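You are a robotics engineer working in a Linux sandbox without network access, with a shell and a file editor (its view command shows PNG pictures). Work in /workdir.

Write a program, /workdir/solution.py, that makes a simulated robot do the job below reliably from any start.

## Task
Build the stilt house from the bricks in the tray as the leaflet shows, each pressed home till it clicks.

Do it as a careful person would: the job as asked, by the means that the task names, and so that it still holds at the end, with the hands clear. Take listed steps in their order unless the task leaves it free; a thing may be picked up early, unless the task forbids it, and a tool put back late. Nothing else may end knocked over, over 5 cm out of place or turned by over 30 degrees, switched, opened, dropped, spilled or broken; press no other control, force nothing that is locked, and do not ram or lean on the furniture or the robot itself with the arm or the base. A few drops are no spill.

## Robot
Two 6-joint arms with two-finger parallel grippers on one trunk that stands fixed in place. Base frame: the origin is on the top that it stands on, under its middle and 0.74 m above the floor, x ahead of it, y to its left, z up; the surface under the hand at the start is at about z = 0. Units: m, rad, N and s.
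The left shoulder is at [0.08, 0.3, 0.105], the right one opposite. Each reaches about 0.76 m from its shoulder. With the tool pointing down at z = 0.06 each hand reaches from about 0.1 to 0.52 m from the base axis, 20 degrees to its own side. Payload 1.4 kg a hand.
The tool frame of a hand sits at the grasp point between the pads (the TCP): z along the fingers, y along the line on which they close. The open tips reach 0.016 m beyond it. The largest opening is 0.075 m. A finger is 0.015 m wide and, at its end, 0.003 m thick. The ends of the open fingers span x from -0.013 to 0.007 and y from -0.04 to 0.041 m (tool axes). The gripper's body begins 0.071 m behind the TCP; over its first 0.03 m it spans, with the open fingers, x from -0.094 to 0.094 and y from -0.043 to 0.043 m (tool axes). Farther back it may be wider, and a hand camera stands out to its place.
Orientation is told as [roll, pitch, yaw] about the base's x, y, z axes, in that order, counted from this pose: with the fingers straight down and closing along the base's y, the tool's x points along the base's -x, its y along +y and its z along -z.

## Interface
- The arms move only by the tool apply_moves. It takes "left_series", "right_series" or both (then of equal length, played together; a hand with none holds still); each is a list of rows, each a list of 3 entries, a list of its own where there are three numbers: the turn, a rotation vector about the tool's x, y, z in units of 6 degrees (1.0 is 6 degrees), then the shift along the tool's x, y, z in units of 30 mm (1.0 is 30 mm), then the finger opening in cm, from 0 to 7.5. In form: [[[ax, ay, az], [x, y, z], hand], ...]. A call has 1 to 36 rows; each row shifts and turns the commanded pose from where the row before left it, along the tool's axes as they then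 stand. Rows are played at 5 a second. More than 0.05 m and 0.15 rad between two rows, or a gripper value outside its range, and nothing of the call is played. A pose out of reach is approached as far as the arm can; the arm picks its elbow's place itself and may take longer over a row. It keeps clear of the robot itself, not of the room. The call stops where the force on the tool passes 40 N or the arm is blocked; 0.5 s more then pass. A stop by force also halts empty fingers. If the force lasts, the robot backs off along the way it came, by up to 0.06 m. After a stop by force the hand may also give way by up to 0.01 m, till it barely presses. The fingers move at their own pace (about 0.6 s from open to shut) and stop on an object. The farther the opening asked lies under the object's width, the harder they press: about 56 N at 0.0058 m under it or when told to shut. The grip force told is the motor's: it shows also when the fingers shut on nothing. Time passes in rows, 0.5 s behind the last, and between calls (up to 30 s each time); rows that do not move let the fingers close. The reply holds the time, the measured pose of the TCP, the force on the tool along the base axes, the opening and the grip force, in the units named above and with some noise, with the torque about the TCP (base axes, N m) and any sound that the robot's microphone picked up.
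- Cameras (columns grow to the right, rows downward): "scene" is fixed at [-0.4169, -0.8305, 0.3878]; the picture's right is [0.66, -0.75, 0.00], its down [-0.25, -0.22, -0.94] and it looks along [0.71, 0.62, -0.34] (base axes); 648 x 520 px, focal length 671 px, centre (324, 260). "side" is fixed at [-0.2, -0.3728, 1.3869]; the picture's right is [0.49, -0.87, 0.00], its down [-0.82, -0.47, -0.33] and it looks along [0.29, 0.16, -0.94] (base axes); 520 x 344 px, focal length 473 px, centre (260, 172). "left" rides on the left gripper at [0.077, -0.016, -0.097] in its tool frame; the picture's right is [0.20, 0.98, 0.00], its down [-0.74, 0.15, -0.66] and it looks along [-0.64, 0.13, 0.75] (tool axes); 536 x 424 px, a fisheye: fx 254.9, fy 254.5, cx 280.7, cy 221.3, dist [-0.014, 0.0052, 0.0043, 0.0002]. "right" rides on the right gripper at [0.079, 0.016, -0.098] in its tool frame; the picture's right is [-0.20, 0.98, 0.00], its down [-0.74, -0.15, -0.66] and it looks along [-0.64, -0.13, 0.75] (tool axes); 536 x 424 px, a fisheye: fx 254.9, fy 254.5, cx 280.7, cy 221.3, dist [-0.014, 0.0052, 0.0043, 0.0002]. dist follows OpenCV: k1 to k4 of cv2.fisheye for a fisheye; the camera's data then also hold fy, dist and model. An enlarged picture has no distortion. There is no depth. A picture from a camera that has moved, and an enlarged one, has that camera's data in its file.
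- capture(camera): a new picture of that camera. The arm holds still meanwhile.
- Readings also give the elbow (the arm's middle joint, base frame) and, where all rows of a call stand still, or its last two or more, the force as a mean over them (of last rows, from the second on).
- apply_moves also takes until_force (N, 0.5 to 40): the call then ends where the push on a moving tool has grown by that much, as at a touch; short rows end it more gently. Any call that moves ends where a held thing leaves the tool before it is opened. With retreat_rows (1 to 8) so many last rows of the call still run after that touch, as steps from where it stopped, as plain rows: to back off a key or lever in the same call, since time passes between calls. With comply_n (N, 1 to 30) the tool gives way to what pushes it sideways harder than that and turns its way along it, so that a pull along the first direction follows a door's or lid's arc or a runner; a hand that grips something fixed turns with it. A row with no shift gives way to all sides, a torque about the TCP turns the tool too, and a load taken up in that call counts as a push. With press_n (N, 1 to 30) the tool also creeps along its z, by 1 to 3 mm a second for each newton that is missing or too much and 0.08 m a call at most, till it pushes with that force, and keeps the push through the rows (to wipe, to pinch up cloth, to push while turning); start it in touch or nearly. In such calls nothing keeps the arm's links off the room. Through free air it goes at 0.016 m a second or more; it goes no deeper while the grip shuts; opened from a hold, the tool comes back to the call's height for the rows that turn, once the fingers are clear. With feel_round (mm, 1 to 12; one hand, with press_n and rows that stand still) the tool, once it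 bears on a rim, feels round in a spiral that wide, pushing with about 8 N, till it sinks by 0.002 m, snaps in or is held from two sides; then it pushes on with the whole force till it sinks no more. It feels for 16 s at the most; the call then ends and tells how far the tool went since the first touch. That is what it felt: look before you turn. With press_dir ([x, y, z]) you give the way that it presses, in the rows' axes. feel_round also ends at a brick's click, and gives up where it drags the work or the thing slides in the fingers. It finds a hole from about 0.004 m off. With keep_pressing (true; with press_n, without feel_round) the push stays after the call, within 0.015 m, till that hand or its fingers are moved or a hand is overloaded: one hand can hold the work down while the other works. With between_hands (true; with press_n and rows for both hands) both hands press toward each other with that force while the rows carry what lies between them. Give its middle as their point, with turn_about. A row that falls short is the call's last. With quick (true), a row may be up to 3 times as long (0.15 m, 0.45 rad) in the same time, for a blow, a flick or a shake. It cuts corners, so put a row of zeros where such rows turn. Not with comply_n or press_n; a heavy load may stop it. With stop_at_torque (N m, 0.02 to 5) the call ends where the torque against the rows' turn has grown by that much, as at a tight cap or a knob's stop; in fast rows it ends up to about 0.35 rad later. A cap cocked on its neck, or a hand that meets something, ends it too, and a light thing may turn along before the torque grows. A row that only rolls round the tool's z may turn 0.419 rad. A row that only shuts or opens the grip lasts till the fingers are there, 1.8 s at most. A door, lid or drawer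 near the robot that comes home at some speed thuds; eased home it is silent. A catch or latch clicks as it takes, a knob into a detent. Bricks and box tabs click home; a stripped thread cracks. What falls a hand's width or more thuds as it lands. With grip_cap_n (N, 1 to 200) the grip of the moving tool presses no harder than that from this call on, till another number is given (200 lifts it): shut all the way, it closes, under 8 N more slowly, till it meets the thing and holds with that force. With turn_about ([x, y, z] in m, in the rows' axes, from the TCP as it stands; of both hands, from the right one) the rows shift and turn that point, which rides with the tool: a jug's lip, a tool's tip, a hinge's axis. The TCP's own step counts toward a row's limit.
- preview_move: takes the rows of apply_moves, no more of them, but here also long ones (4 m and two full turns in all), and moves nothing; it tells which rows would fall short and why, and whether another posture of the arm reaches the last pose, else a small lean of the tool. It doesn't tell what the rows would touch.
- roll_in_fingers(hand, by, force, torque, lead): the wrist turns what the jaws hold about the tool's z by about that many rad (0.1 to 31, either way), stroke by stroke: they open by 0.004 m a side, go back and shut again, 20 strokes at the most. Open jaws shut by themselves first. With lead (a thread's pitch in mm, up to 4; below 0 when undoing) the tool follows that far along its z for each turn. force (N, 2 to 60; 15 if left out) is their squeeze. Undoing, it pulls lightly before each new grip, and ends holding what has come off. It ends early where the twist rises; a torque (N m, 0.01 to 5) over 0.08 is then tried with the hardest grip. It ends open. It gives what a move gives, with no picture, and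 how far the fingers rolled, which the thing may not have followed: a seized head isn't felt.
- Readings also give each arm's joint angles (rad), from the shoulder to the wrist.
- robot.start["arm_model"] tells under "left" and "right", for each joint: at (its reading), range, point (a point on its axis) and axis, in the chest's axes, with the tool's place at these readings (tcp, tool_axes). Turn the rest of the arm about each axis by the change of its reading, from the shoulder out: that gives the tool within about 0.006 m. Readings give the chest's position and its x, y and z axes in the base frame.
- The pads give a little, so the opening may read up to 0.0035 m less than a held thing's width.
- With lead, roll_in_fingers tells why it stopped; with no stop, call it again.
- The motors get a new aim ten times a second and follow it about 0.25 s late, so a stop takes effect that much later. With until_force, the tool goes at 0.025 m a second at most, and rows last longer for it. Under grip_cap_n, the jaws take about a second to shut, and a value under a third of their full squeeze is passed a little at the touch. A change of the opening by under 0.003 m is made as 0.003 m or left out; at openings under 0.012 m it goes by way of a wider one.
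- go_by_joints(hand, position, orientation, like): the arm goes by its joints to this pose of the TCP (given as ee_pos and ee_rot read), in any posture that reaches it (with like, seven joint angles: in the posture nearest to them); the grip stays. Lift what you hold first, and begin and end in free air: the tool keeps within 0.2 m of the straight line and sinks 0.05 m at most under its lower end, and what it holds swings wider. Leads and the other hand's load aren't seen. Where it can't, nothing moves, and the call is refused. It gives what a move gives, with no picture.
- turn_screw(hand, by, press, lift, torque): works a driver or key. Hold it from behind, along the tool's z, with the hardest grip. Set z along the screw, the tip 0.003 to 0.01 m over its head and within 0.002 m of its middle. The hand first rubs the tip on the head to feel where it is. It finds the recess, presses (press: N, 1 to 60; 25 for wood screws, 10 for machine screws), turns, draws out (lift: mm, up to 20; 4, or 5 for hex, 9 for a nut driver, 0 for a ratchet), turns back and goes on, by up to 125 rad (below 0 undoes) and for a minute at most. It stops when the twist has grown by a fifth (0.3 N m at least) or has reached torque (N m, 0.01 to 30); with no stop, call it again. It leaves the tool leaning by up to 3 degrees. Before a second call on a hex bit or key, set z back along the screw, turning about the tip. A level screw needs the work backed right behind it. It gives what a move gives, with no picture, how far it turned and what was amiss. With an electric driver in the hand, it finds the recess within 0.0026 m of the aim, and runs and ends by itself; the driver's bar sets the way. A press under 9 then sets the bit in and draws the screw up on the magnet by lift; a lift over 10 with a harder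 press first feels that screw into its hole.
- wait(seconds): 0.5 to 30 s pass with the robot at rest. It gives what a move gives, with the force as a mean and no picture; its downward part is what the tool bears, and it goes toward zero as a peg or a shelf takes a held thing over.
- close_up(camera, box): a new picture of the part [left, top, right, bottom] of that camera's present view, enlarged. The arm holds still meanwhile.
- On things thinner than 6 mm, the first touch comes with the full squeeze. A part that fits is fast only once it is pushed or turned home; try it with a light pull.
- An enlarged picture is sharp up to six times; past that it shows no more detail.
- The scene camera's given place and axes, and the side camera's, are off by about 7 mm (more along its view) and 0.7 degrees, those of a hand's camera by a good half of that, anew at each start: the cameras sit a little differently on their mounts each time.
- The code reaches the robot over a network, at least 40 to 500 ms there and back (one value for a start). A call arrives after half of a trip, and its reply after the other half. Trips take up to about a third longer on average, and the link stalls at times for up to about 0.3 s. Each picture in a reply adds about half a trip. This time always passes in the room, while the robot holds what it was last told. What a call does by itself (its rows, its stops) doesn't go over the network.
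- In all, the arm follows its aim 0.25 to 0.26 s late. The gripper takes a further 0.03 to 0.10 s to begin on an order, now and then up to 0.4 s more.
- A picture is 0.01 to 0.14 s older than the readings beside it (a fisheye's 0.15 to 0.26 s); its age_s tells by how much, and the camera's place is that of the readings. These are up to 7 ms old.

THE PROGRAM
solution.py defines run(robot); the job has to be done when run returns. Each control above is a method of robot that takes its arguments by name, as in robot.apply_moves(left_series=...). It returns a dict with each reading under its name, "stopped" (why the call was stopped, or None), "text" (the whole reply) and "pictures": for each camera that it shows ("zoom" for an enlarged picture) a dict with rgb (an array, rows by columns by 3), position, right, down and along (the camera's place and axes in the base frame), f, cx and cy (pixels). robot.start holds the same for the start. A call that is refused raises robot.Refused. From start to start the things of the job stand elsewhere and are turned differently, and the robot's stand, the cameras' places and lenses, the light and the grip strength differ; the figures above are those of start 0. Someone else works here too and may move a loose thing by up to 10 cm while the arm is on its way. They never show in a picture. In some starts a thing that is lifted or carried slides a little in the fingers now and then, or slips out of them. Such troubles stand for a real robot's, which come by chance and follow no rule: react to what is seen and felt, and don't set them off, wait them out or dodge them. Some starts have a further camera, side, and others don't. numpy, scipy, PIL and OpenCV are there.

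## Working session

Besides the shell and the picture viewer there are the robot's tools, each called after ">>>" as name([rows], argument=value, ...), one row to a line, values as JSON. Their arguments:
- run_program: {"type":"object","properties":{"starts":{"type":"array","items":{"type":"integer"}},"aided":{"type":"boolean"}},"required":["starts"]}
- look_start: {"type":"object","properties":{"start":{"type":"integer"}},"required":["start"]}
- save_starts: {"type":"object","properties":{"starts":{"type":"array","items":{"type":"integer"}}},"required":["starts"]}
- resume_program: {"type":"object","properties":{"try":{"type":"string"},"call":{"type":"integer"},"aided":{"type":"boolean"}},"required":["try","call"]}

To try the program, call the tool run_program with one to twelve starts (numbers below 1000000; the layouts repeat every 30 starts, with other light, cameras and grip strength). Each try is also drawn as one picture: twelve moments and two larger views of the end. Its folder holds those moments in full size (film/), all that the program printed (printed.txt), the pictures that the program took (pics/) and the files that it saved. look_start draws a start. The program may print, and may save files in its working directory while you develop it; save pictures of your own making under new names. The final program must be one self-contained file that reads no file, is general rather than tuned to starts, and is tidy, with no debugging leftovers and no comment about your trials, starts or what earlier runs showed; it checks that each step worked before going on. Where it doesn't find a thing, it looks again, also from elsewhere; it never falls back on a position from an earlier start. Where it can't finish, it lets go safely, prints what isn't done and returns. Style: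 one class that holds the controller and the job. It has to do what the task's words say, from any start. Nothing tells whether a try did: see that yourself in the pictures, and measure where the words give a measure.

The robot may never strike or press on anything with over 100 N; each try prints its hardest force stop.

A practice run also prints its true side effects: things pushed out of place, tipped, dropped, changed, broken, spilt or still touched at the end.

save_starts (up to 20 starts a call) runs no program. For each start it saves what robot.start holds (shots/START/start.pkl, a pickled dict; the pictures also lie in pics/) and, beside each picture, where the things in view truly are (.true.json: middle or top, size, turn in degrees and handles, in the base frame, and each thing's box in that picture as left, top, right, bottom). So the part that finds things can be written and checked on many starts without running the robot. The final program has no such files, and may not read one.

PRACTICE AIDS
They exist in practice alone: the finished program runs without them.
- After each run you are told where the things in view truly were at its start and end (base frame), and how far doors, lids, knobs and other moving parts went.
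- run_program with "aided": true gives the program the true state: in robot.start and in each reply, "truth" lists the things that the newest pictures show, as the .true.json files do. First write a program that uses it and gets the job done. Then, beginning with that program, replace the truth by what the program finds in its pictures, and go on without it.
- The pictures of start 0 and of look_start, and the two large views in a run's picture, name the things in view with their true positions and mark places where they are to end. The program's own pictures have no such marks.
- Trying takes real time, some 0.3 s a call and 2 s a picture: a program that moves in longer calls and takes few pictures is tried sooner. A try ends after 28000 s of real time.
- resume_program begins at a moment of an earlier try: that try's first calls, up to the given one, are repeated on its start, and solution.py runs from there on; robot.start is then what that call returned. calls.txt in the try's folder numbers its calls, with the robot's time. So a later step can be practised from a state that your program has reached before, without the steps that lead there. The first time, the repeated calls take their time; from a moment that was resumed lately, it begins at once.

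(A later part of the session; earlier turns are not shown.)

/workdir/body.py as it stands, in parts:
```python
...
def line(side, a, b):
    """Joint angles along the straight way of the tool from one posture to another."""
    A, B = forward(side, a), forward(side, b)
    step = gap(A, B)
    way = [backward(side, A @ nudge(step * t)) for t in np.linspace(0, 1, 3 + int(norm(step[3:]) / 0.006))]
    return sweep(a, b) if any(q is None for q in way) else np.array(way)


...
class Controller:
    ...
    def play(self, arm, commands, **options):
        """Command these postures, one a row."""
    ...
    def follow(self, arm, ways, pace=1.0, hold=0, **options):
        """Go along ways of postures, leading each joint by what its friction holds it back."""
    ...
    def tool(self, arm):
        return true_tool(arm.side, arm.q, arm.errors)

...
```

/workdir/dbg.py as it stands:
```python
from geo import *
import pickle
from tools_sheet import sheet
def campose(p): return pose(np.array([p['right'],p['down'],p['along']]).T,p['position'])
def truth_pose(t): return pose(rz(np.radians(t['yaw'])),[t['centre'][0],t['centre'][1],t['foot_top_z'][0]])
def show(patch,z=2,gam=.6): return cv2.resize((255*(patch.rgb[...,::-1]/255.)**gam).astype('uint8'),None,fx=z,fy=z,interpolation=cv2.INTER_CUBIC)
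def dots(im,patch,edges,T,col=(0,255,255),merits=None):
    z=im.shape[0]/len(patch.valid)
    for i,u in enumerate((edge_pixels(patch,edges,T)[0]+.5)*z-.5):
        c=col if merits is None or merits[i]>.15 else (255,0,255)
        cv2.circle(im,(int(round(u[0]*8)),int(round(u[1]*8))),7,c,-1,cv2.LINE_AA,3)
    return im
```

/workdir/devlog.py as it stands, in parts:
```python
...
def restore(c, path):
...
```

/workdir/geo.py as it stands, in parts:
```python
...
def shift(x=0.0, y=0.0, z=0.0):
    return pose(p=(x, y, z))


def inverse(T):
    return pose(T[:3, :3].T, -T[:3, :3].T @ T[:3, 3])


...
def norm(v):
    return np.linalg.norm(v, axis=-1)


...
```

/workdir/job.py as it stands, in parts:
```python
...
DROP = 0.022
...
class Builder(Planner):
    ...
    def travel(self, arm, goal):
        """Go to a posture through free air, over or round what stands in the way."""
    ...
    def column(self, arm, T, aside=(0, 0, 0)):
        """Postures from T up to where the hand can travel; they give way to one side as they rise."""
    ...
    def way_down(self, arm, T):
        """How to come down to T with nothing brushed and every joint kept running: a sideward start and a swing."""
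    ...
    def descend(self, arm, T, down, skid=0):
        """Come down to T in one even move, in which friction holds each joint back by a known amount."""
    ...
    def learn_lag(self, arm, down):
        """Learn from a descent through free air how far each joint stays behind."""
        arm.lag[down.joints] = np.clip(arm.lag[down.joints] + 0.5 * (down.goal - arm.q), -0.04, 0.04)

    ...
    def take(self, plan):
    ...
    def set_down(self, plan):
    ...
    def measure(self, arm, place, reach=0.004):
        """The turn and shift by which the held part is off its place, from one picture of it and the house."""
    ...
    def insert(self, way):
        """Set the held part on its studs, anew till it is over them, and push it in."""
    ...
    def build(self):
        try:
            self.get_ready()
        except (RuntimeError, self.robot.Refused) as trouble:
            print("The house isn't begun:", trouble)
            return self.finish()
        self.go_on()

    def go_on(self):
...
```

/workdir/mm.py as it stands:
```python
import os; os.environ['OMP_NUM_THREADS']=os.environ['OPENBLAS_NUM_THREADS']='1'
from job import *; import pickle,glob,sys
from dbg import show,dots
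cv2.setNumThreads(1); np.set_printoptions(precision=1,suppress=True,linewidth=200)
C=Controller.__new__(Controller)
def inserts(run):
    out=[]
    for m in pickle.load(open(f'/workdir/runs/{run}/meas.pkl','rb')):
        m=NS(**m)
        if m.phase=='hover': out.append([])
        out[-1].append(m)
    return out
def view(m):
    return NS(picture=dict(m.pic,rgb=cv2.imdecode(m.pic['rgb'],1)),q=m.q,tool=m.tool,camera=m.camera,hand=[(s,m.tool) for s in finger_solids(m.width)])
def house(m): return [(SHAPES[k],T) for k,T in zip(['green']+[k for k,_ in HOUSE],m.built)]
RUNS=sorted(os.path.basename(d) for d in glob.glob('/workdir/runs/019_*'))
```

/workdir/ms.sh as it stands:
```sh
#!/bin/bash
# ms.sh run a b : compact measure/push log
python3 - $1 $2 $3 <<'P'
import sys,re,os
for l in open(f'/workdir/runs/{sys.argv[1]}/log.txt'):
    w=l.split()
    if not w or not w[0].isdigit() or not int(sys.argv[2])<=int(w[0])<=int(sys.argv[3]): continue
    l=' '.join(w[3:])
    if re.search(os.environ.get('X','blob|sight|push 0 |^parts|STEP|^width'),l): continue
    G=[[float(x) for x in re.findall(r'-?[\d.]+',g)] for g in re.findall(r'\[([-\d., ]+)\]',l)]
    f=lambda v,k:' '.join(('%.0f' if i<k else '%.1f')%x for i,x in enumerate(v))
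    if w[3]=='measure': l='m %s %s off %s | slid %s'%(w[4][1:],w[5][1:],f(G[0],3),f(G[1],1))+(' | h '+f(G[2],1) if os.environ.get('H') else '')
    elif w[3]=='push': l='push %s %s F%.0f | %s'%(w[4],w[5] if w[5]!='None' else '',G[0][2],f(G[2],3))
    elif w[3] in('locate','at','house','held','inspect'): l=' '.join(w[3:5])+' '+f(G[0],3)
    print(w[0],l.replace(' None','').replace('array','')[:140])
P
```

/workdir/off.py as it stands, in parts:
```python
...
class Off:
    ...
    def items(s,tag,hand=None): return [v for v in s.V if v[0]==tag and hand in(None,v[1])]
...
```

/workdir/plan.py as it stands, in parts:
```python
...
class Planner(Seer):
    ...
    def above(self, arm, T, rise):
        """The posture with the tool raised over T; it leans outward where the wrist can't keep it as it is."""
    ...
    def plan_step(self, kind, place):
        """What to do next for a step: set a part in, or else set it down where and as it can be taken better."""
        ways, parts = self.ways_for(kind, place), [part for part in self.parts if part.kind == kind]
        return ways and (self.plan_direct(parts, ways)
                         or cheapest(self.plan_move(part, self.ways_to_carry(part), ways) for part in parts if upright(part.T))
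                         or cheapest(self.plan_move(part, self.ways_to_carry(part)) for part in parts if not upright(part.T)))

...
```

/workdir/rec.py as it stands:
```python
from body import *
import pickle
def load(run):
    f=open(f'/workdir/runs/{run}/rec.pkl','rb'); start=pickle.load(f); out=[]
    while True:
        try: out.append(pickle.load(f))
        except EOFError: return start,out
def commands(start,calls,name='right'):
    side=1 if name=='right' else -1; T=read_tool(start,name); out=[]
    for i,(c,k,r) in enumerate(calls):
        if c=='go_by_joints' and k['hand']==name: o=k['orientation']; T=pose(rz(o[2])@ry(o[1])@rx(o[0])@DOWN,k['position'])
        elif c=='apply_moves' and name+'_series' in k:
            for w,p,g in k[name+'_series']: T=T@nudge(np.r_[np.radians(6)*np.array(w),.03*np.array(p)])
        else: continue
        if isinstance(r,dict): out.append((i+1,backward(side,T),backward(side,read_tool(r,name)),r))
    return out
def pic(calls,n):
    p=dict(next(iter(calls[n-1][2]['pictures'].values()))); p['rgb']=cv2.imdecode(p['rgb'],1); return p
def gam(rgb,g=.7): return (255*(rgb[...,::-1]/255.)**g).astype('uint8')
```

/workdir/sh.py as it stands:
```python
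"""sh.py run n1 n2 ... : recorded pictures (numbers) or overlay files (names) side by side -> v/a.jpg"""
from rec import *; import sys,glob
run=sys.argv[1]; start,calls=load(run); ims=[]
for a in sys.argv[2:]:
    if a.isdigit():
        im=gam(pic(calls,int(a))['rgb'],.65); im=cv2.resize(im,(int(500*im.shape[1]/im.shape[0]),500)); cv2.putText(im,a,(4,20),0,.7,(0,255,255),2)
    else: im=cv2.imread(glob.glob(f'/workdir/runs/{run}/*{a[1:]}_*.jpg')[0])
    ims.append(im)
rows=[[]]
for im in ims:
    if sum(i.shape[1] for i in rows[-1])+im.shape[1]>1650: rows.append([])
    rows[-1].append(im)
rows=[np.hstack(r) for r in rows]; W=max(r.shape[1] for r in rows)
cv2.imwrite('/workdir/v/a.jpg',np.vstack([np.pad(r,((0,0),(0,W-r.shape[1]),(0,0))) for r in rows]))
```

```bash
cd /workdir && cat > devrun.py <<'E'
import sys; sys.path.insert(0,'/workdir')
import os; os.environ['OMP_NUM_THREADS']=os.environ['OPENBLAS_NUM_THREADS']='1'
from job import *; import dev, devlog, traceback, glob, pickle
cv2.setNumThreads(1)
def state_for(start):
    c=[]
    for f in glob.glob('/workdir/runs/*/log.txt'):
        for l in open(f):
            w=l.split()
            if len(w)==5 and w[3]=='STEP' and abs(float(w[1])-start['clock'])<3:
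                p=f[:-7]+'state_%s.pkl'%w[0]
                if os.path.exists(p):
                    q=pickle.load(open(p,'rb'))['right'].q
                    c.append((round(float(norm(q-np.delete(start['right_joint angles'],2))),2),p))
    return min(c)[1]
def job(c): c.go_on()
def run(robot):
    r=dev.Rec(robot); devlog.H.update(file=dev.LOG,robot=r,draw=dev.overlay)
    try:
        if robot.start['clock']>5:
            p=state_for(robot.start); log('RESUME',p)
            c=Builder.__new__(Builder); c.robot=r; job(devlog.restore(c,p))
        else: Builder(r).build()
    except BaseException: log(traceback.format_exc())
    log('END')
E
cp devrun.py solution.py; cat >> solution.py <<'E'
def job(c):
    kind,place=HOUSE[len(c.built)-1]
    for _ in range(4):
        plan=c.plan_step(kind,place); c.take(plan)
        if plan.way: break
        c.set_down(plan)
    way=plan.way; arm=way.arm; held=arm.held
    at=lambda z,x=0:c.base@way.place@shift(x,x,z)@inverse(held.T)
    down=c.way_down(arm,at(0.0023)); c.travel(arm,c.column(arm,at(0.0023),down.aside)[-1]); c.measure(arm,way.place,0.012)
    for _ in range(3):
        c.descend(arm,at(0.009),down); c.learn_lag(arm,down)
    c.measure(arm,way.place)
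    P=dict(A=(2.3,(0,.3,.6,.82,.95,1,1),.87),B=(.5,(0,.25,.5,.75,1,1,1),.82),C=(-.5,(0,.33,.67,1,1,1),.78),D=(.5,(0,*np.linspace(0,1,9)[1:],1,1),.82),
           E=(.5,(0,.25,.5,.75,1,1,1),1.0),F=(.5,(0,0,0,.25,.5,.75,1,1,1),1.0))
    out={k:[] for k in P}
    for rep in range(11):
        for k,(z,rows,end) in P.items():
            T=at(z*1e-3,0.003); goal,top=c.above(arm,T,0),c.above(arm,T,DROP)
            c.follow(arm,[line(arm.side,arm.q,top+down.swing)],pace=.6)
            arm.lean=arm.lag[(goal>top+down.swing).astype(int),range(6)]
            back=.18*down.swing if end==1 else 0
            c.play(arm,[goal+(top-goal)*(1-d)+down.swing*max(0,1-d/end)-back+arm.lean*(1 if d else .7) for d in rows])
            D=c.tool(arm)@held.T; b=rz(arm.q[0])
            out[k].append(np.r_[(D[:3,3]-(T@held.T)[:3,3])@b,gap(T@held.T,D)[:3],c.reply['right_ft_force'][2]*1e-3]*1e3)
        c.measure(arm,way.place)
    for k,v in out.items():
        v=np.array(v); log('PROFILE',k,'mean',v.mean(0).round(1),'sd',v.std(0).round(2),'sd of steps',(np.diff(v,axis=0).std(0)/2**.5)[:2].round(2))
    log('joint travel',(goal-top-down.swing)*1e3)
E
grep STEP runs/019_start{107,113,115}/log.txt | head -30 | tr '\n' ';'
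```

```text
runs/019_start107/log.txt: 117  135  16 STEP 1;runs/019_start107/log.txt: 377  405  34 STEP 2;runs/019_start107/log.txt: 609  651  49 STEP 3;runs/019_start107/log.txt: 726  776  55 STEP 4;runs/019_start107/log.txt: 779  840  58 STEP 5;runs/019_start107/log.txt: 836  910  64 STEP 6;runs/019_start107/log.txt: 935 1029  72 STEP 7;runs/019_start107/log.txt: 979 1085  74 STEP 8;runs/019_start107/log.txt:1025 1145  77 STEP 9;runs/019_start107/log.txt:1072 1204  80 STEP 10;runs/019_start113/log.txt: 114  138  16 STEP 1;runs/019_start113/log.txt: 149  183  17 STEP 2;runs/019_start113/log.txt: 283  322  25 STEP 3;runs/019_start113/log.txt: 312  360  26 STEP 4;runs/019_start113/log.txt: 348  408  29 STEP 5;runs/019_start113/log.txt: 376  444  30 STEP 6;runs/019_start113/log.txt: 428  525  34 STEP 7;runs/019_start113/log.txt: 466  568  36 STEP 8;runs/019_start115/log.txt: 121  139  22 STEP 1;runs/019_start115/log.txt: 158  189  24 STEP 2;runs/019_start115/log.txt: 215  255  30 STEP 3;runs/019_start115/log.txt: 251  298  32 STEP 4;runs/019_start115/log.txt: 292  349  35 STEP 5;runs/019_start115/log.txt: 329  395  38 STEP 6;runs/019_start115/log.txt: 382  466  42 STEP 7;
```

>>> resume_program(try="019_start107", call=117)

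```text
start 107: the program ran to its end; ended at 387 s after 163 calls; force stops 0; side effects: house is still touched; picture: runs/020_start107/film.png
truly, at the start (base frame, m): green base plate middle [0.338, -0.188, 0.009], turned 33.0 degrees; brown two-by-two brick middle [0.412, -0.576, 0.012], turned 104.0 degrees; brown two-by-two brick middle [0.239, -0.379, 0.016], turned -92.0 degrees; brown two-by-two brick middle [0.302, 0.0, 0.016], turned 88.0 degrees; brown two-by-two brick middle [0.284, -0.319, 0.016], turned 175.0 degrees; beige three-by-six building plate middle [0.395, -0.465, 0.009], turned 135.0 degrees; beige three-by-six building plate middle [0.394, 0.082, 0.009], turned -77.0 degrees; white one-by-four window frame middle [0.226, 0.047, 0.025], turned 76.0 degrees; white one-by-four window frame middle [0.295, -0.396, 0.025], turned -89.0 degrees; yellow one-by-four window frame middle [0.294, 0.078, 0.025], turned -91.0 degrees; yellow one-by-four window frame middle [0.287, 0.248, 0.021], turned 108.0 degrees; red three-by-four sloped brick middle [0.368, -0.337, 0.016], turned -177.0 degrees; red three-by-four sloped brick middle [0.401, -0.02, 0.016], turned -12.0 degrees; black two-by-four building plate middle [0.149, -0.441, 0.005], turned 77.0 degrees; grey two-by-two sloped brick middle [0.435, -0.357, 0.016], turned 155.0 degrees; blue two-by-two brick middle [0.369, 0.243, 0.012], turned -1.0 degrees
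truly, at the end (base frame, m): green base plate middle [0.338, -0.188, 0.009], turned 33.0 degrees; brown two-by-two brick middle [0.412, -0.576, 0.012], turned 104.0 degrees; brown two-by-two brick middle [0.239, -0.379, 0.016], turned -92.0 degrees; brown two-by-two brick middle [0.302, 0.0, 0.016], turned 88.0 degrees; brown two-by-two brick middle [0.387, -0.209, 0.029], turned -147.0 degrees; beige three-by-six building plate middle [0.395, -0.465, 0.009], turned 135.0 degrees; beige three-by-six building plate middle [0.394, 0.082, 0.009], turned -77.0 degrees; white one-by-four window frame middle [0.226, 0.047, 0.025], turned 76.0 degrees; white one-by-four window frame middle [0.295, -0.396, 0.025], turned -89.0 degrees; yellow one-by-four window frame middle [0.294, 0.078, 0.025], turned -91.0 degrees; yellow one-by-four window frame middle [0.287, 0.248, 0.021], turned 108.0 degrees; red three-by-four sloped brick middle [0.368, -0.337, 0.016], turned -177.0 degrees; red three-by-four sloped brick middle [0.401, -0.02, 0.016], turned -12.0 degrees; black two-by-four building plate middle [0.149, -0.441, 0.005], turned 77.0 degrees; grey two-by-two sloped brick middle [0.435, -0.357, 0.016], turned 155.0 degrees; blue two-by-two brick middle [0.369, 0.243, 0.012], turned -1.0 degrees
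```

>>> resume_program(try="019_start113", call=149)

```text
start 113: the program ran to its end; ended at 439 s after 163 calls; force stops 0; side effects: house is still touched; picture: runs/021_start113/film.png
truly, at the start (base frame, m): green base plate middle [0.323, -0.125, 0.009], turned 85.0 degrees; brown two-by-two brick middle [0.392, -0.432, 0.016], turned 90.0 degrees; brown two-by-two brick middle [0.189, -0.329, 0.016], turned -92.0 degrees; brown two-by-two brick middle [0.262, 0.076, 0.016], turned 85.0 degrees; brown two-by-two brick middle [0.25, -0.272, 0.016], turned 92.0 degrees; beige three-by-six building plate middle [0.317, -0.392, 0.009], turned 92.0 degrees; beige three-by-six building plate middle [0.32, 0.171, 0.009], turned -89.0 degrees; white one-by-four window frame middle [0.195, 0.165, 0.025], turned -121.0 degrees; white one-by-four window frame middle [0.378, -0.304, 0.025], turned -114.0 degrees; yellow one-by-four window frame middle [0.392, 0.06, 0.025], turned -106.0 degrees; yellow one-by-four window frame middle [0.371, 0.288, 0.021], turned -60.0 degrees; red three-by-four sloped brick middle [0.318, -0.287, 0.016], turned -177.0 degrees; red three-by-four sloped brick middle [0.318, 0.062, 0.016], turned 3.0 degrees; black two-by-four building plate middle [0.186, -0.418, 0.009], turned 54.0 degrees; grey two-by-two sloped brick middle [0.183, -0.278, 0.016], turned 25.0 degrees; blue two-by-two brick middle [0.388, 0.146, 0.016], turned -62.0 degrees
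truly, at the end (base frame, m): green base plate middle [0.323, -0.125, 0.009], turned 85.0 degrees; brown two-by-two brick middle [0.362, -0.169, 0.027], turned 175.0 degrees; brown two-by-two brick middle [0.189, -0.329, 0.016], turned -92.0 degrees; brown two-by-two brick middle [0.262, 0.076, 0.016], turned 85.0 degrees; brown two-by-two brick middle [0.374, -0.098, 0.022], turned 175.0 degrees; beige three-by-six building plate middle [0.317, -0.392, 0.009], turned 92.0 degrees; beige three-by-six building plate middle [0.321, 0.171, 0.009], turned -89.0 degrees; white one-by-four window frame middle [0.195, 0.165, 0.025], turned -121.0 degrees; white one-by-four window frame middle [0.378, -0.304, 0.025], turned -114.0 degrees; yellow one-by-four window frame middle [0.392, 0.06, 0.025], turned -106.0 degrees; yellow one-by-four window frame middle [0.371, 0.288, 0.021], turned -60.0 degrees; red three-by-four sloped brick middle [0.318, -0.287, 0.016], turned -177.0 degrees; red three-by-four sloped brick middle [0.318, 0.062, 0.016], turned 3.0 degrees; black two-by-four building plate middle [0.186, -0.418, 0.009], turned 53.0 degrees; grey two-by-two sloped brick middle [0.183, -0.278, 0.016], turned 24.0 degrees; blue two-by-two brick middle [0.388, 0.146, 0.016], turned -62.0 degrees
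```

```bash
cd /workdir; for r in 020_start107 021_start113; do grep -E "RESUME|PROFILE|joint travel|Trace|Error" runs/$r/log.txt | cut -c14-; ./ms.sh $r 0 400 | grep " m " | tail -4; done
```

```text
 RESUME /workdir/runs/019_start107/state_117.pkl
 PROFILE A mean [ 0.6  0.   2.4 -1.2  2.9 -0.1  1.9] sd [0.69 0.74 1.12 2.23 3.82 1.87 0.67] sd of steps [0.75 0.69]
 PROFILE B mean [ 0.3 -0.4  3.2  0.6  2.5 -0.4  2.6] sd [1.27 0.29 0.79 3.38 3.37 1.39 0.84] sd of steps [0.86 0.29]
 PROFILE C mean [-0.3  0.   3.8  2.4  2.5 -0.1  3.3] sd [1.5  0.8  0.48 2.3  4.29 2.1  0.94] sd of steps [1.04 0.82]
 PROFILE D mean [ 0.3 -0.1  3.3 -1.3  3.5 -0.7  2.2] sd [0.95 0.6  0.83 1.19 2.49 1.87 0.96] sd of steps [0.56 0.7 ]
 PROFILE E mean [ 0.5  0.7  3.   1.9 10.  -3.   3.2] sd [0.95 0.7  0.6  2.54 2.73 1.83 1.49] sd of steps [0.57 0.72]
 PROFILE F mean [ 0.5  0.8  3.5  0.2 10.4 -3.9  3. ] sd [1.28 0.49 1.02 3.12 4.18 1.16 1.35] sd of steps [0.57 0.54]
 joint travel [ 26.27  37.71  34.79 -72.44  39.94  49.27]
124 m .50 .62 off -3 12 -4 3.5 0.2 4.9 | slid -13 1.0 -0.6 -0.7
137 m .49 .62 off -5 12 -2 3.1 1.0 5.9 | slid -12 0.9 -0.6 -0.6
150 m .50 .62 off -4 12 -3 3.5 1.6 6.0 | slid -13 1.0 -0.6 -0.7
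163 m .49 .63 off -1 14 -4 2.5 1.5 6.0 | slid -12 1.0 -0.6 -0.7
 RESUME /workdir/runs/019_start113/state_149.pkl
 PROFILE A mean [-2.3 -1.4  1.6  3.9 -1.8  0.4  4.4] sd [1.2  0.98 0.12 1.85 1.42 2.12 1.1 ] sd of steps [0.57 0.6 ]
 PROFILE B mean [-2.9 -1.4  3.4  4.4 -1.5 -0.1  5.5] sd [1.15 1.   0.17 1.99 1.16 1.98 1.06] sd of steps [0.89 0.36]
 PROFILE C mean [-4.2 -1.1  4.5  8.2 -4.   0.3  6.3] sd [1.45 1.18 0.16 2.69 1.96 2.1  0.73] sd of steps [0.7  0.76]
 PROFILE D mean [-2.5 -2.   3.4  3.7  1.3  0.9  5.4] sd [0.88 1.19 0.19 2.9  1.1  2.24 1.06] sd of steps [0.74 0.48]
 PROFILE E mean [-2.7 -1.8  3.5 12.2  3.7 -4.2  5.1] sd [1.53 0.79 0.21 2.44 2.46 2.64 0.82] sd of steps [1.   0.49]
 PROFILE F mean [-3.2 -1.5  3.5 12.1  2.2 -4.6  5.6] sd [1.29 1.28 0.19 2.18 2.09 3.97 0.61] sd of steps [0.89 0.7 ]
 joint travel [ 25.29  39.54  34.19 -73.81  40.    48.29]
124 m .36 .47 off 13 6 -6 4.6 7.6 4.1 | slid 16 0.2 -0.6 -1.5
137 m .37 .48 off 12 1 -4 4.0 8.1 4.0 | slid 14 0.2 -0.5 -1.5
150 m .36 .47 off 11 2 -1 4.7 9.1 4.0 | slid 14 0.1 -0.5 -1.6
163 m .34 .47 off 14 5 3 4.7 7.6 4.1 | slid 15 0.1 -0.6 -1.6
```

```bash
cd /workdir && grep -n "TROUBLE\|SET\|STEP" runs/019_start106/log.txt | tail -16 | cut -c1-100; n=$(grep "STEP 14" runs/019_start106/log.txt | awk '{print $1}'); ./ms.sh 019_start106 $n $((n+40)); echo; grep "TROUBLE" runs/019_start112/log.txt | cut -c1-100;  n=$(grep "STEP 6" runs/019_start112/log.txt | awk '{print $1}'); ./ms.sh 019_start112 $n $((n+45))
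```

```text
438: 917 1266  73 TROUBLE the yellow part isn't between the fingers None None
442: 928 1288  79 TROUBLE the yellow part has gone None None
468: 992 1408  88 SET yellow ['click'] -0.0004886937855069357
469: 992 1408  88 STEP 11
495:1042 1481  92 SET red ['click'] -0.00032623146509125345
496:1042 1481  92 STEP 12
549:1132 1617  98 SET red [] -3.188215067281841e-05
550:1132 1617  98 STEP 13
575:1175 1677 102 SET black ['click'] -0.001707691109144191
576:1175 1677 102 STEP 14
602:1241 1771 107 TROUBLE the grey part doesn't go in None None
630:1321 1903 120 TROUBLE the grey part doesn't go in None None
658:1401 2033 132 TROUBLE the grey part doesn't go in None None
677:1450 2119 140 SET grey ['click'] 0.0006883326339322399
678:1450 2119 140 STEP 15
720:1517 2220 144 SET blue ['click'] -0.0005693869109310743
1175 inspect 0.41 -3 6 2 -1.1 0.5 -1.7
1175 SET black ['click'] -0.001707691109144191
1175 PLAN grey ('grey', 'right', 'direct', ([ 247.8 , -366.88]), np.float64(3.2), 'lean 27')
1178 locate 0.55 0 -0 -11 -1.4 -2.6 -1.2
1180 locate 0.48 0 -0 -11 -0.0 0.5 0.2
1182 at grip -13 1 -1 -2.2 -2.1 -5.1
1184 at grip -5 5 -1 -1.6 -1.8 -2.7
1186 at grip 0 -2 -3 -1.0 -1.4 -1.2
1190 m .55 .44 off -10 -39 4 9.1 -2.5 55.4 | slid 39 1.6 -0.2 -2.7
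1193 m .46 .39 off -11 3 28 -0.1 -0.8 25.8 | slid 44 1.9 -0.1 -3.1
1196 m .47 .40 off -61 9 19 -0.5 -9.2 26.5 | slid 48 2.0 -0.1 -3.3
1199 m .46 .39 off -55 22 18 -0.8 -10.7 26.1 | slid 40 2.0 -0.1 -3.2
1202 m .48 .40 off -65 2 9 -0.6 -11.2 26.3 | slid 42 2.0 -0.1 -3.2
1205 m .47 .40 off -52 49 5 -2.0 -8.1 25.8 | slid 30 2.0 -0.2 -2.6
1208 m .53 .41 off 5 -56 -16 4.4 3.9 5.2 | slid 36 1.8 -0.2 -3.0
1211 m .48 .40 off -62 39 13 -2.0 -11.5 26.2 | slid 34 1.9 -0.2 -2.7
1214 m .53 .40 off 10 -53 -20 2.8 3.8 5.2 | slid 39 1.7 -0.2 -3.0

 301  409  38 TROUBLE the beige part can't be taken that way None None
 391  552  47 TROUBLE the beige part doesn't go in None None
 473  676  59 TROUBLE the beige part doesn't go in None None
 497  716  63 TROUBLE the beige part isn't between the fingers None None
 516  745  68 TROUBLE the beige part isn't between the fingers None None
 587  848  80 TROUBLE the beige part doesn't go in None None
 672  982  98 TROUBLE the beige part doesn't go in None None
 701 1032 105 TROUBLE the beige part isn't between the fingers None None
 711 1050 113 TROUBLE the house can't be found None None
 720 1069 121 TROUBLE the house can't be found None None
 729 1088 129 TROUBLE the house can't be found None None
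 738 1107 136 TROUBLE the house can't be found None None
 747 1126 143 TROUBLE the house can't be found None None
298 inspect 0.34 2 -6 -3 0.2 0.0 0.2
298 SET beige ['click'] 0.00024660848272633
298 PLAN beige ('beige', 'right', ([320.33, -41.86]), ([369.09, 119.33]), np.float64(4.3), 'lean 15')
301 locate 0.34 0 -0 4 1.5 1.7 3.6
301 TROUBLE the beige part can't be taken that way
304 house 0.35 -1 -3 -2 0.3 0.3 -0.3
308 PLAN beige ('beige', 'left', ([300.33, -41.86]), ([370.56, 121. ]), np.float64(5.0), 'lean 0')
312 locate 0.49 -1 -0 -6 0.4 -1.8 -2.2
314 locate 0.49 -1 -0 -0 -0.2 -0.1 -0.3
316 at grip -1 1 5 -0.3 -0.1 1.4
318 at grip 2 -2 3 -0.9 -0.2 0.4
322 held 0.49 1 -9 7 0.4 0.2 -0.1
326 PLAN beige ('beige', 'right', 'direct', ([300.33, -41.86]), np.float64(5.0), 'lean 0')
330 locate 0.40 0 -1 -2 1.3 2.5 0.3
332 locate 0.40 0 -1 0 0.1 -0.6 -0.6
334 at grip 1 9 -2 1.4 -0.0 1.5
336 at grip -1 3 0 1.0 0.8 0.5
340 m .35 .37 off -5 -6 -6 7.1 -0.6 25.5 | slid 9 -0.3 0.0 0.1
343 m .33 .37 off -1 0 -3 0.8 1.9 8.5 | slid 17 -0.2 0.2 -0.1
```

```bash
cd /workdir && cat > heard.py <<'E'
import pickle,sys,glob
for d in sorted(sum((glob.glob(f'/workdir/runs/{a}*') for a in sys.argv[1:]),[])):
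    f=open(d+'/rec.pkl','rb'); pickle.load(f); n=0; out=[]
    while True:
        try: name,k,r=pickle.load(f)
        except EOFError: break
        n+=1
        if isinstance(r,dict) and r.get('heard'): out.append('%d%s:%s'%(n,'' if name=='apply_moves' else '('+name+')',r['heard'].replace('click','c')))
    print(d[-3:],' '.join(out))
E
python3 heard.py 019; ./ms.sh 019_start106 1085 1132 | cut -c1-80
```

```text
106 149:c 262:c 300:c 667:c 711:c 778:c 809:c 861:c 900:c 988:c 1038:c 1171:c 1444:c 1513:c
107 373:c 605:c 715:c, pop 723:c 776:c 832:c 931:c 975:c 1021:c 1068:c
108 156:c 213:c 247:c 276:c 306:c 359:c 383:c 409:c 490:c 539:c 583:c
109 148:c 239:c 240:pop 247:c 277:c 319:c 354:c 391:c 425:c 499:c 550:c 614:c 666:c 708:c 812:c
110 138:c 170:c 214:c 249:c 284:c 327:c 403:c 471:c 538:c
111 152:c 186:c 221:c 289:c 318:c 372:c 492:c 574:c 635:c 688:c 731:c 759:c
112 152:c 192:c 223:c 249:c 294:c 372:pop 447:pop 561:pop
113 145:c 279:c 308:c 344:c 372:c 424:c 462:c
115 154:c 211:c 247:c 288:c 325:c 379:c
116 170:c 227:c 255:c 351:c 382:c
117 165:c 202:c 243:c 288:c 321:c
118 137:c 175:c 224:c 314:c 355:c 441:c 473:c
1085 push 6  F14 | 0 5 -5 -0.4 0.5 -2.0
1086 m .42 .45 off 2 -5 5 -0.0 -0.1 3.0 | slid -6 0.5 -0.3 -1.1
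1087 push 12  F21 | 0 3 -5 -0.8 0.6 -1.1
1088 m .36 .44 off 4 -1 5 0.3 -0.2 2.8 | slid -5 0.7 -0.2 -1.4
1089 push 18  F24 | -2 1 -3 -0.3 0.3 1.6
1090 m .35 .44 off 2 0 5 -0.2 -0.0 -0.2 | slid -11 0.2 -0.3 -1.0
1091 push 24  F28 | -4 10 -3 0.5 0.5 3.9
1092 m .38 .45 off 1 -5 6 -0.8 0.1 -0.3 | slid 2 -0.2 -0.4 -0.7
1093 push 29  F32 | -4 15 -5 0.7 1.3 5.5
1094 m .35 .45 off -1 -7 6 -0.5 0.1 -0.1 | slid -4 0.1 -0.3 -1.0
1095 push 33  F36 | -6 15 -5 0.5 1.4 5.7
1097 m .38 .44 off 2 2 4 -0.5 -0.0 -0.5 | slid -0 -0.2 -0.4 -0.7
1100 inspect 0.47 1 -2 1 0.1 -0.0 -0.0
1104 push 12  F16 | -3 0 -3 -0.1 -0.9 2.7
1105 push 18  F23 | -3 -1 -5 -0.5 -0.5 3.2
1106 push 24  F27 | -5 8 -5 -0.9 -0.2 5.4
1107 push 29  F30 | -6 15 -3 0.6 -0.3 7.2
1108 push 33  F34 | -5 15 -5 0.5 0.0 7.4
1111 inspect 0.49 2 -2 1 0.1 -0.0 -0.1
1115 push 12  F16 | -1 1 -2 -0.6 -0.6 2.3
1116 push 18  F23 | -2 1 -4 -0.9 -0.3 2.6
1117 push 24  F26 | -3 10 -3 -0.8 -0.3 4.8
1118 push 29  F31 | -5 17 -3 0.2 0.2 6.9
1119 push 33  F33 | -5 17 -4 0.0 0.4 7.1
1122 inspect 0.49 2 -3 1 0.1 -0.0 -0.0
1126 push 12  F16 | -1 5 -7 -0.3 -1.0 2.9
1127 push 18  F22 | -1 5 -7 -0.6 -0.9 3.2
1128 push 24  F27 | -3 10 -7 -0.6 -0.7 4.5
1129 push 29  F30 | -6 19 -7 0.4 -0.8 7.3
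1130 push 33  F32 | -6 19 -7 0.2 -0.7 7.5
1132 SET red [] -3.188215067281841e-05
1132 PLAN black ('black', 'right', 'direct', ([ 248.46, -506.96]), np.float64(2.
```

```bash
cd /workdir && cat > t33.py <<'E'
from mm import *
for run in RUNS:
    for ins in inserts(run):
        i=max([j for j,m in enumerate(ins) if m.phase=='peck'],default=None)
        if i is None: continue
        L=ins[i:]
        if not any(m.phase.startswith('push') and m.phase!='pushed' and m.off[5]<0.0013 for m in L): continue
        s=''
        for m in L:
            if m.phase=='pushed': s+=' >%d%s '%(m.force,'C' if m.heard else '') if m.force else ''
            else: o=m.off*1e3; s+='(%.0f %.0f|%.1f %.1f %.1f)'%(o[0],o[1],*o[3:])
        print(run[-3:],ins[0].kind[:3],s[:215])
E
python3 t33.py
```

```text
106 bro (3 -28|-0.2 -0.6 3.5) >6 (5 -11|0.5 -0.7 0.2) >12 (3 -4|0.6 -0.6 -0.1) >18 (1 -3|0.7 -0.7 -0.4) >24 (-1 2|0.7 -0.6 -0.6) >29 (1 8|0.7 -0.6 -0.7) >33C 
106 bro (3 0|-0.2 -0.3 3.0) >6 (3 -9|-0.0 0.3 0.3) >12 (3 -9|0.4 1.1 1.4) >18 (3 -10|-0.1 0.1 0.0) >24C 
106 bei (3 -0|-0.1 0.8 4.5) >6 (3 -0|-0.1 0.7 4.3) >12 (4 0|-0.3 0.2 2.5) >18 (8 1|-0.0 0.1 0.5) >24 (15 -1|-0.2 0.1 0.0) >29C 
106 bei (-11 -1|0.2 -0.3 3.0) >6 (-10 -4|0.3 -0.3 2.8) >12 (-6 28|0.1 0.1 1.5) >18 (-4 -9|1.4 -0.4 -0.1) >24C 
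106 whi (-2 2|0.4 0.0 4.0) >6 (0 -1|0.3 0.1 3.2) >12 (3 -8|0.2 0.2 0.5) >18 (3 -8|0.3 0.1 0.5) >24 (4 -9|0.4 0.1 0.4) >29C 
106 yel (2 -4|-0.2 -0.5 3.5) >6 (4 -4|-0.1 -0.5 2.8) >12 (8 -4|-0.3 -0.3 0.5) >18 (8 -3|-0.1 -0.3 0.4) >24C 
106 red (2 -5|-0.0 -0.2 3.4) >6 (2 -5|-0.0 -0.1 3.1) >12 (3 -1|0.3 -0.2 2.8) >18 (2 0|-0.2 -0.0 -0.2) >24 (1 -5|-0.8 0.1 -0.4) >29 (-1 -7|-0.5 0.1 -0.1) >33 (2 2|-0.5 -0.0 -0.5) >12  >18  >24  >29  >33  >12  >18  >24  >29  
106 bla (4 2|-0.2 0.4 2.4) >6 (3 0|-0.2 0.3 2.1) >12 (3 0|-0.2 0.3 1.8) >18 (10 -2|-0.7 0.2 -1.1) >24 (20 -2|-1.0 0.0 -1.6) >29C 
106 blu (18 5|0.5 1.0 1.3) >6 (13 3|0.4 1.6 0.3) >12 (15 1|0.4 1.1 -1.2) >18 (15 2|0.4 1.2 -1.3) >24 (13 8|0.6 1.9 -2.5) >29C 
107 bro (1 -4|-0.5 0.3 4.0) >6 (1 -1|-1.2 0.6 3.9) >12 (3 5|0.4 -0.0 -0.5) >18 (3 4|0.2 0.1 -0.3) >24 (3 6|-0.6 0.3 0.7) >29 (4 11|-0.8 0.4 1.1) >33 (2 7|0.3 -0.0 -0.4) >12C 
107 bei (-1 1|-0.0 0.0 3.5) >6 (-2 0|-0.0 0.0 3.3) >12 (-2 -1|0.0 0.0 3.0) >18 (-1 -2|0.9 -0.1 0.3) >24C 
108 red (-1 4|-0.1 0.3 3.9) >6 (-1 1|0.8 -0.1 2.8) >12 (-1 1|0.8 -0.1 2.5) >18 (-1 -1|0.8 -0.1 -0.2) >24 (4 5|0.9 -0.3 -0.6) >29 (6 8|1.0 -0.4 -0.7) >33C 
109 bro (2 2|0.2 0.8 4.2) >6 (2 2|0.2 0.7 3.5) >12 (-0 1|-0.1 -0.1 -0.1) >18C 
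109 whi (-2 3|0.8 -0.1 4.2) >6 (-4 3|0.8 -0.1 3.7) >12 (-5 3|0.5 -0.1 0.7) >18C 
109 yel (-0 0|0.1 -0.4 2.9) >6 (-2 4|-0.4 -0.5 3.1) >12 (-3 8|-1.0 -0.2 0.5) >18 (-4 9|-1.2 -0.2 0.7) >24 (18 12|-1.4 1.0 0.7) >29 (-13 15|-1.1 -0.5 0.2) >33 (-12 16|-1.2 -0.4 0.3)(0 8|-1.2 -0.2 0.8) >12C 
109 red (-5 -6|0.6 -0.2 3.0) >6 (-3 -5|0.6 -0.2 2.6) >12 (-2 -4|0.6 -0.2 2.3) >18 (1 4|0.6 -0.2 -0.3) >24 (2 6|0.6 -0.2 -0.3) >29 (4 10|0.6 -0.4 -0.6) >33 (4 11|0.6 -0.4 -0.6)(-2 3|0.5 -0.1 -0.2) >12  >18  >24  >29C 
109 bla (-1 5|0.7 -0.0 2.8) >6 (2 6|0.9 -0.3 3.0) >12 (2 6|0.7 -0.1 2.7) >18 (6 4|1.0 -0.3 1.0) >24C 
110 bro (-1 2|-0.1 -0.4 3.7) >6 (-2 3|-0.1 -0.3 2.1) >12 (-2 4|-0.0 0.0 0.1) >18 (-2 5|-0.1 -0.1 -0.2) >24 (1 6|-0.1 0.0 -0.0) >29 (9 11|0.0 0.2 -0.2) >33C 
110 bro (-5 2|0.5 -0.4 2.8) >6 (-5 2|0.6 -0.5 2.1) >12 (-6 2|0.6 -0.4 -0.4) >18 (-7 2|0.4 -0.4 -0.2) >24C 
111 bro (7 3|0.1 0.5 3.7) >6 (4 2|0.1 0.6 0.9) >12C 
111 whi (8 -0|0.0 0.7 3.9) >6 (6 -1|0.1 0.7 3.3) >12 (0 5|-0.1 0.6 0.9) >18 (0 1|-0.1 0.5 0.7) >24 (-1 3|-0.2 0.5 0.6) >29 (-3 8|-0.4 0.7 0.9) >33 (-4 8|-0.2 0.6 0.6)(4 0|-0.2 0.5 0.7) >12  >18  >24  >29  >33  >12  >18  >24
111 whi (-0 8|-0.4 0.1 3.3) >6 (-0 5|-0.7 0.1 0.7) >12C 
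111 yel (-1 -2|0.8 -0.0 3.4) >6 (2 0|0.8 0.1 2.4) >12 (3 4|0.5 -0.1 -0.0) >18 (3 5|0.1 0.0 0.2) >24 (9 8|0.0 0.3 -0.1) >29C 
111 red (3 -12|-0.2 0.2 4.1) >6 (2 -10|-0.1 0.2 3.4) >12 (1 -9|-0.1 0.2 3.0) >18 (-2 0|-0.1 0.2 0.6) >24 (-4 4|-0.2 0.2 0.4) >29 (-6 8|-0.3 0.3 0.2) >33 (-6 8|-0.0 0.3 -0.0)(0 0|-0.2 0.2 0.7) >12  >18C 
113 bro (0 1|0.8 -0.4 4.0) >6 (-0 -2|1.2 -0.3 -0.2) >12C 
113 bro (-1 4|-0.2 0.1 3.7) >6 (-5 5|-0.2 -0.2 0.1) >12 (-5 3|-0.2 -0.2 0.2) >18 (-5 2|-0.2 -0.2 0.2) >24 (-2 -3|-0.3 -0.2 0.1) >29C 
113 bei (-3 -1|-0.2 0.0 4.3) >6 (-3 -1|-0.0 0.0 3.5) >12 (-3 -3|0.8 -0.1 0.8) >18 (-2 -3|0.8 -0.1 0.9) >24C 
113 whi (1 -1|0.1 -0.0 3.7) >6 (3 -3|0.3 -0.1 0.9) >12C 
115 bro (3 -5|-0.1 0.1 2.9) >6 (2 -4|-0.3 0.1 2.2) >12 (2 37|-0.9 0.0 0.0) >18C 
115 bro (-2 0|-0.1 -0.6 3.8) >6 (-1 1|-0.1 -0.7 2.7) >12 (-2 1|-0.1 -0.8 -0.1) >18 (-1 -0|-0.1 -0.8 -0.2) >24C 
115 bei (4 -3|0.2 -0.0 3.5) >6 (4 -2|0.2 0.0 3.5) >12 (3 -2|0.2 0.0 3.2) >18 (0 -2|0.2 0.0 0.5) >24 (-6 -4|0.2 0.0 0.4) >29 (-7 -3|0.2 0.1 0.3) >33 (5 -2|0.1 0.1 0.4) >12C 
116 bro (-7 -0|-0.1 -0.0 3.5) >6 (-5 -2|0.0 0.6 1.2) >12 (-5 -4|0.0 0.5 0.7) >18C 
116 bro (-0 -2|0.1 -0.2 3.4) >6 (-1 -0|0.1 -0.3 2.4) >12 (1 2|0.3 0.7 1.0) >18 (2 3|0.2 0.5 0.6) >24 (5 6|0.3 0.7 0.7) >29 (13 14|0.3 0.7 0.4) >33 
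117 bei (-6 5|-0.3 -0.4 4.1) >6 (-5 6|-0.1 -0.0 3.3) >12 (-5 5|-0.1 -0.0 2.9) >18 (-5 7|-0.2 0.0 0.2) >24 (-2 5|-0.2 -0.0 0.1) >29C 
118 bro (4 -4|0.7 -0.3 3.1) >6 (4 -6|0.7 -0.3 0.3) >12C 
118 bro (-2 0|0.6 -0.2 3.3) >6 (-2 -0|0.8 -0.2 2.4) >12 (-2 -3|0.6 -0.1 0.1) >18 (-2 -2|0.5 -0.1 0.1) >24 (0 5|1.1 -0.1 -0.4) >29C 
```

```bash
cd /workdir && H=1 ./ms.sh 019_start112 343 380 | cut -c1-110; python3 sh.py 019_start112 @0343 @0373
```

```text
343 m .33 .37 off -1 0 -3 0.8 1.9 8.5 | slid 17 -0.2 0.2 -0.1 | h 2 -1.2 1.0 -0.5
346 m .34 .37 off -0 -3 -3 1.1 0.2 4.8 | slid 3 -0.3 -0.0 0.3 | h 0 -0.1 -0.0 -0.0
349 m .34 .37 off 1 -5 -1 0.1 1.2 5.3 | slid 9 -0.1 0.2 -0.2 | h 2 0.0 0.0 -0.1
352 m .34 .37 off -4 -1 2 0.2 1.4 5.1 | slid 13 -0.2 0.1 0.0 | h -1 -0.1 0.1 -0.2
355 m .33 .37 off -2 -2 0 2.7 -0.7 6.6 | slid 4 -0.3 -0.0 0.2 | h -0 0.2 0.0 0.1
358 m .33 .36 off -6 -4 10 1.6 -0.9 6.7 | slid 3 -0.2 0.0 0.1 | h -0 0.1 0.0 -0.2
361 m .32 .36 off -5 -14 8 4.1 -2.0 7.2 | slid -7 0.1 0.1 -0.4 | h -1 -0.1 0.1 -0.1
364 m .34 .36 off -10 -10 2 3.9 -2.8 6.8 | slid -0 -0.0 0.1 -0.2 | h 0 0.0 0.2 -0.2
367 m .34 .36 off -8 -20 6 5.2 -1.9 7.3 | slid -11 0.2 0.2 -0.6 | h -1 -0.1 -0.1 -0.2
370 m .34 .36 off -17 -10 -3 2.8 -2.9 6.5 | slid -3 -0.0 0.0 -0.3 | h 1 0.1 -0.0 0.2
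373 m .35 .36 off -15 -15 1 4.0 -3.0 6.8 | slid -5 0.1 0.1 -0.5 | h -1 -0.3 0.0 -0.1
376 m .34 .36 off -14 -13 2 4.2 -2.7 6.8 | slid -4 0.1 0.1 -0.6 | h 0 -0.0 -0.0 -0.0
379 m .34 .36 off -12 -12 2 4.3 -2.9 6.7 | slid -3 0.2 0.1 -0.6 | h 0 0.2 -0.1 0.1
```

View /workdir/v/a.jpg

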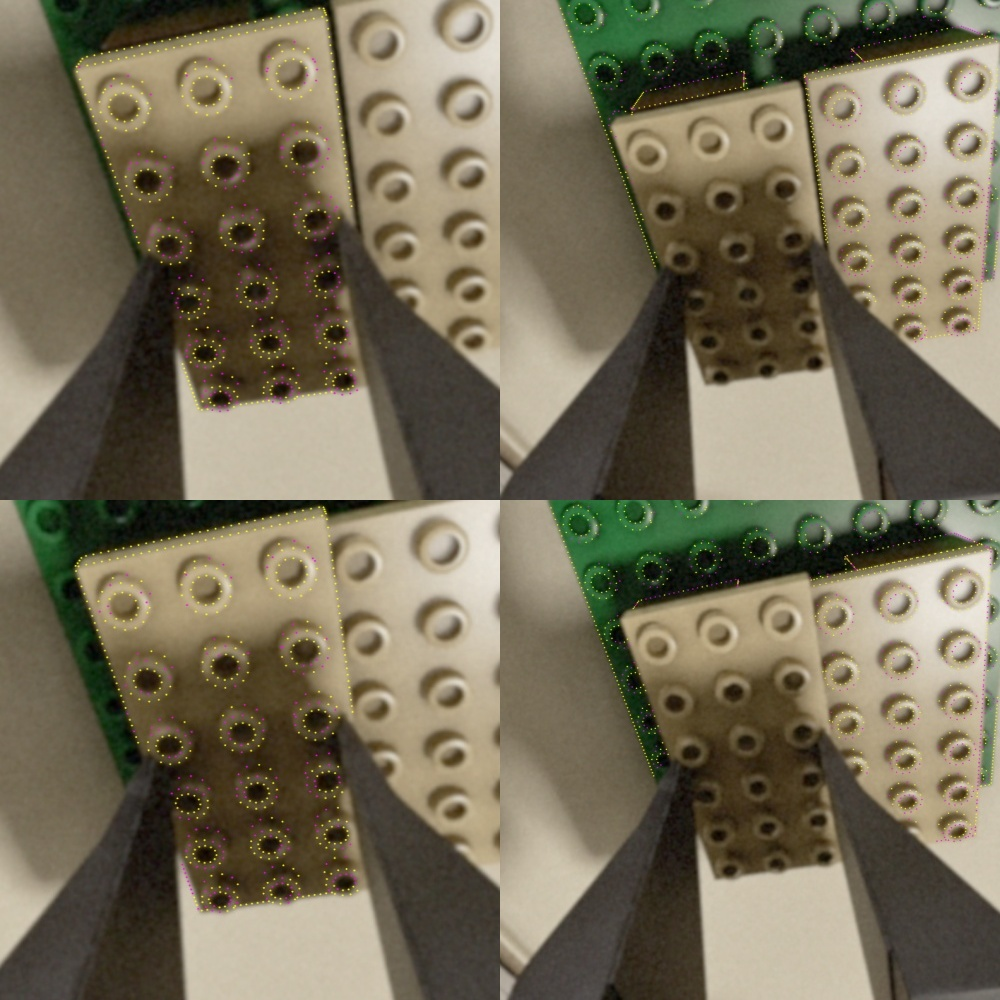

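```bash
cd /workdir && python3 - <<'E'
import pickle
f=open('runs/019_start112/rec.pkl','rb'); pickle.load(f); n=0; s=''
while n<565:
    name,k,r=pickle.load(f); n+=1
    if name=='apply_moves' and len(k.get('right_series',[]))==7 and (340<n<392 or 420<n<474 or 540<n): s+='%d:%.0f%s '%(n,r['right_ft_force'][2],r.get('heard','') )
print(s)
E
./ms.sh 019_start112 440 452 | cut -c1-90;  ./ms.sh 019_start112 556 566 | cut -c1-90; ./ms.sh 019_start107 708 724 | cut -c1-90; ./ms.sh 019_start109 234 248 | cut -c1-90
```

```text
342:2 345:4 348:6 351:7 354:9 357:12 360:12 363:12 366:14 369:15 372:15pop 375:16 378:16 381:17 384:16 387:16 390:17 424:2 427:10 430:12 433:14 436:13 439:15 442:15 445:14 448:16 451:15 454:14 457:16 460:16 463:14 466:15 469:14 472:15 541:12 544:13 547:15 550:14 553:13 556:13 559:13 562:14 565:14 
440 m .33 .36 off -19 -13 -0 3.1 -3.2 6.7 | slid -6 -0.4 0.1 -0.2
443 m .34 .36 off -13 -16 2 4.5 -3.5 7.1 | slid -8 -0.3 0.2 -0.6
446 m .34 .35 off -14 -18 -0 5.3 -2.2 7.1 | slid -11 -0.2 0.2 -0.7
449 m .33 .36 off -18 -15 -5 4.2 -3.0 6.9 | slid -10 -0.3 0.2 -0.5
452 m .32 .35 off -21 -12 2 4.5 -3.4 6.7 | slid -3 -0.4 0.1 -0.4
557 m .34 .33 off -18 -9 -1 2.9 -2.4 6.0 | slid 1 0.6 0.1 -0.0
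560 m .34 .33 off -20 -12 -5 4.1 -3.1 6.1 | slid -3 0.6 0.1 -0.1
563 m .33 .33 off -11 -14 3 2.5 -2.2 6.3 | slid -2 0.6 0.1 -0.2
566 m .35 .32 off -9 -14 -3 3.5 -2.7 6.3 | slid -3 0.7 0.1 -0.2
708 push 12  F19 | -6 -4 6 -0.7 -1.7 -1.6
709 m .52 .58 off 5 -6 -5 0.9 -1.9 4.2 | slid 1 1.7 -0.7 -0.9
711 m .51 .58 off 4 -7 -5 0.9 -1.9 4.2 | slid 0 1.7 -0.7 -0.9
714 m .41 .58 off -0 49 1 -2.6 0.5 5.5 | slid 50 3.3 -0.1 -2.9
715 push 6 click, F13 | 2 23 3 2.4 -0.6 -0.7
719 inspect 0.47 1 -11 2 -0.4 0.1 0.9
723 push 12 click F14 | -2 2 3 0.5 -1.4 4.0
235 m .48 .52 off -0 -1 -3 0.8 1.3 4.3 | slid -10 0.3 -0.3 -1.4
238 m .41 .52 off 33 0 -6 0.2 1.9 4.5 | slid 35 1.3 -0.2 -2.6
239 push 6 click F11 | -3 25 8 1.8 -0.3 -0.1
243 inspect 0.53 -10 0 1 0.1 -0.0 0.3
247 push 12 click F15 | -8 2 3 0.8 0.1 3.5
```

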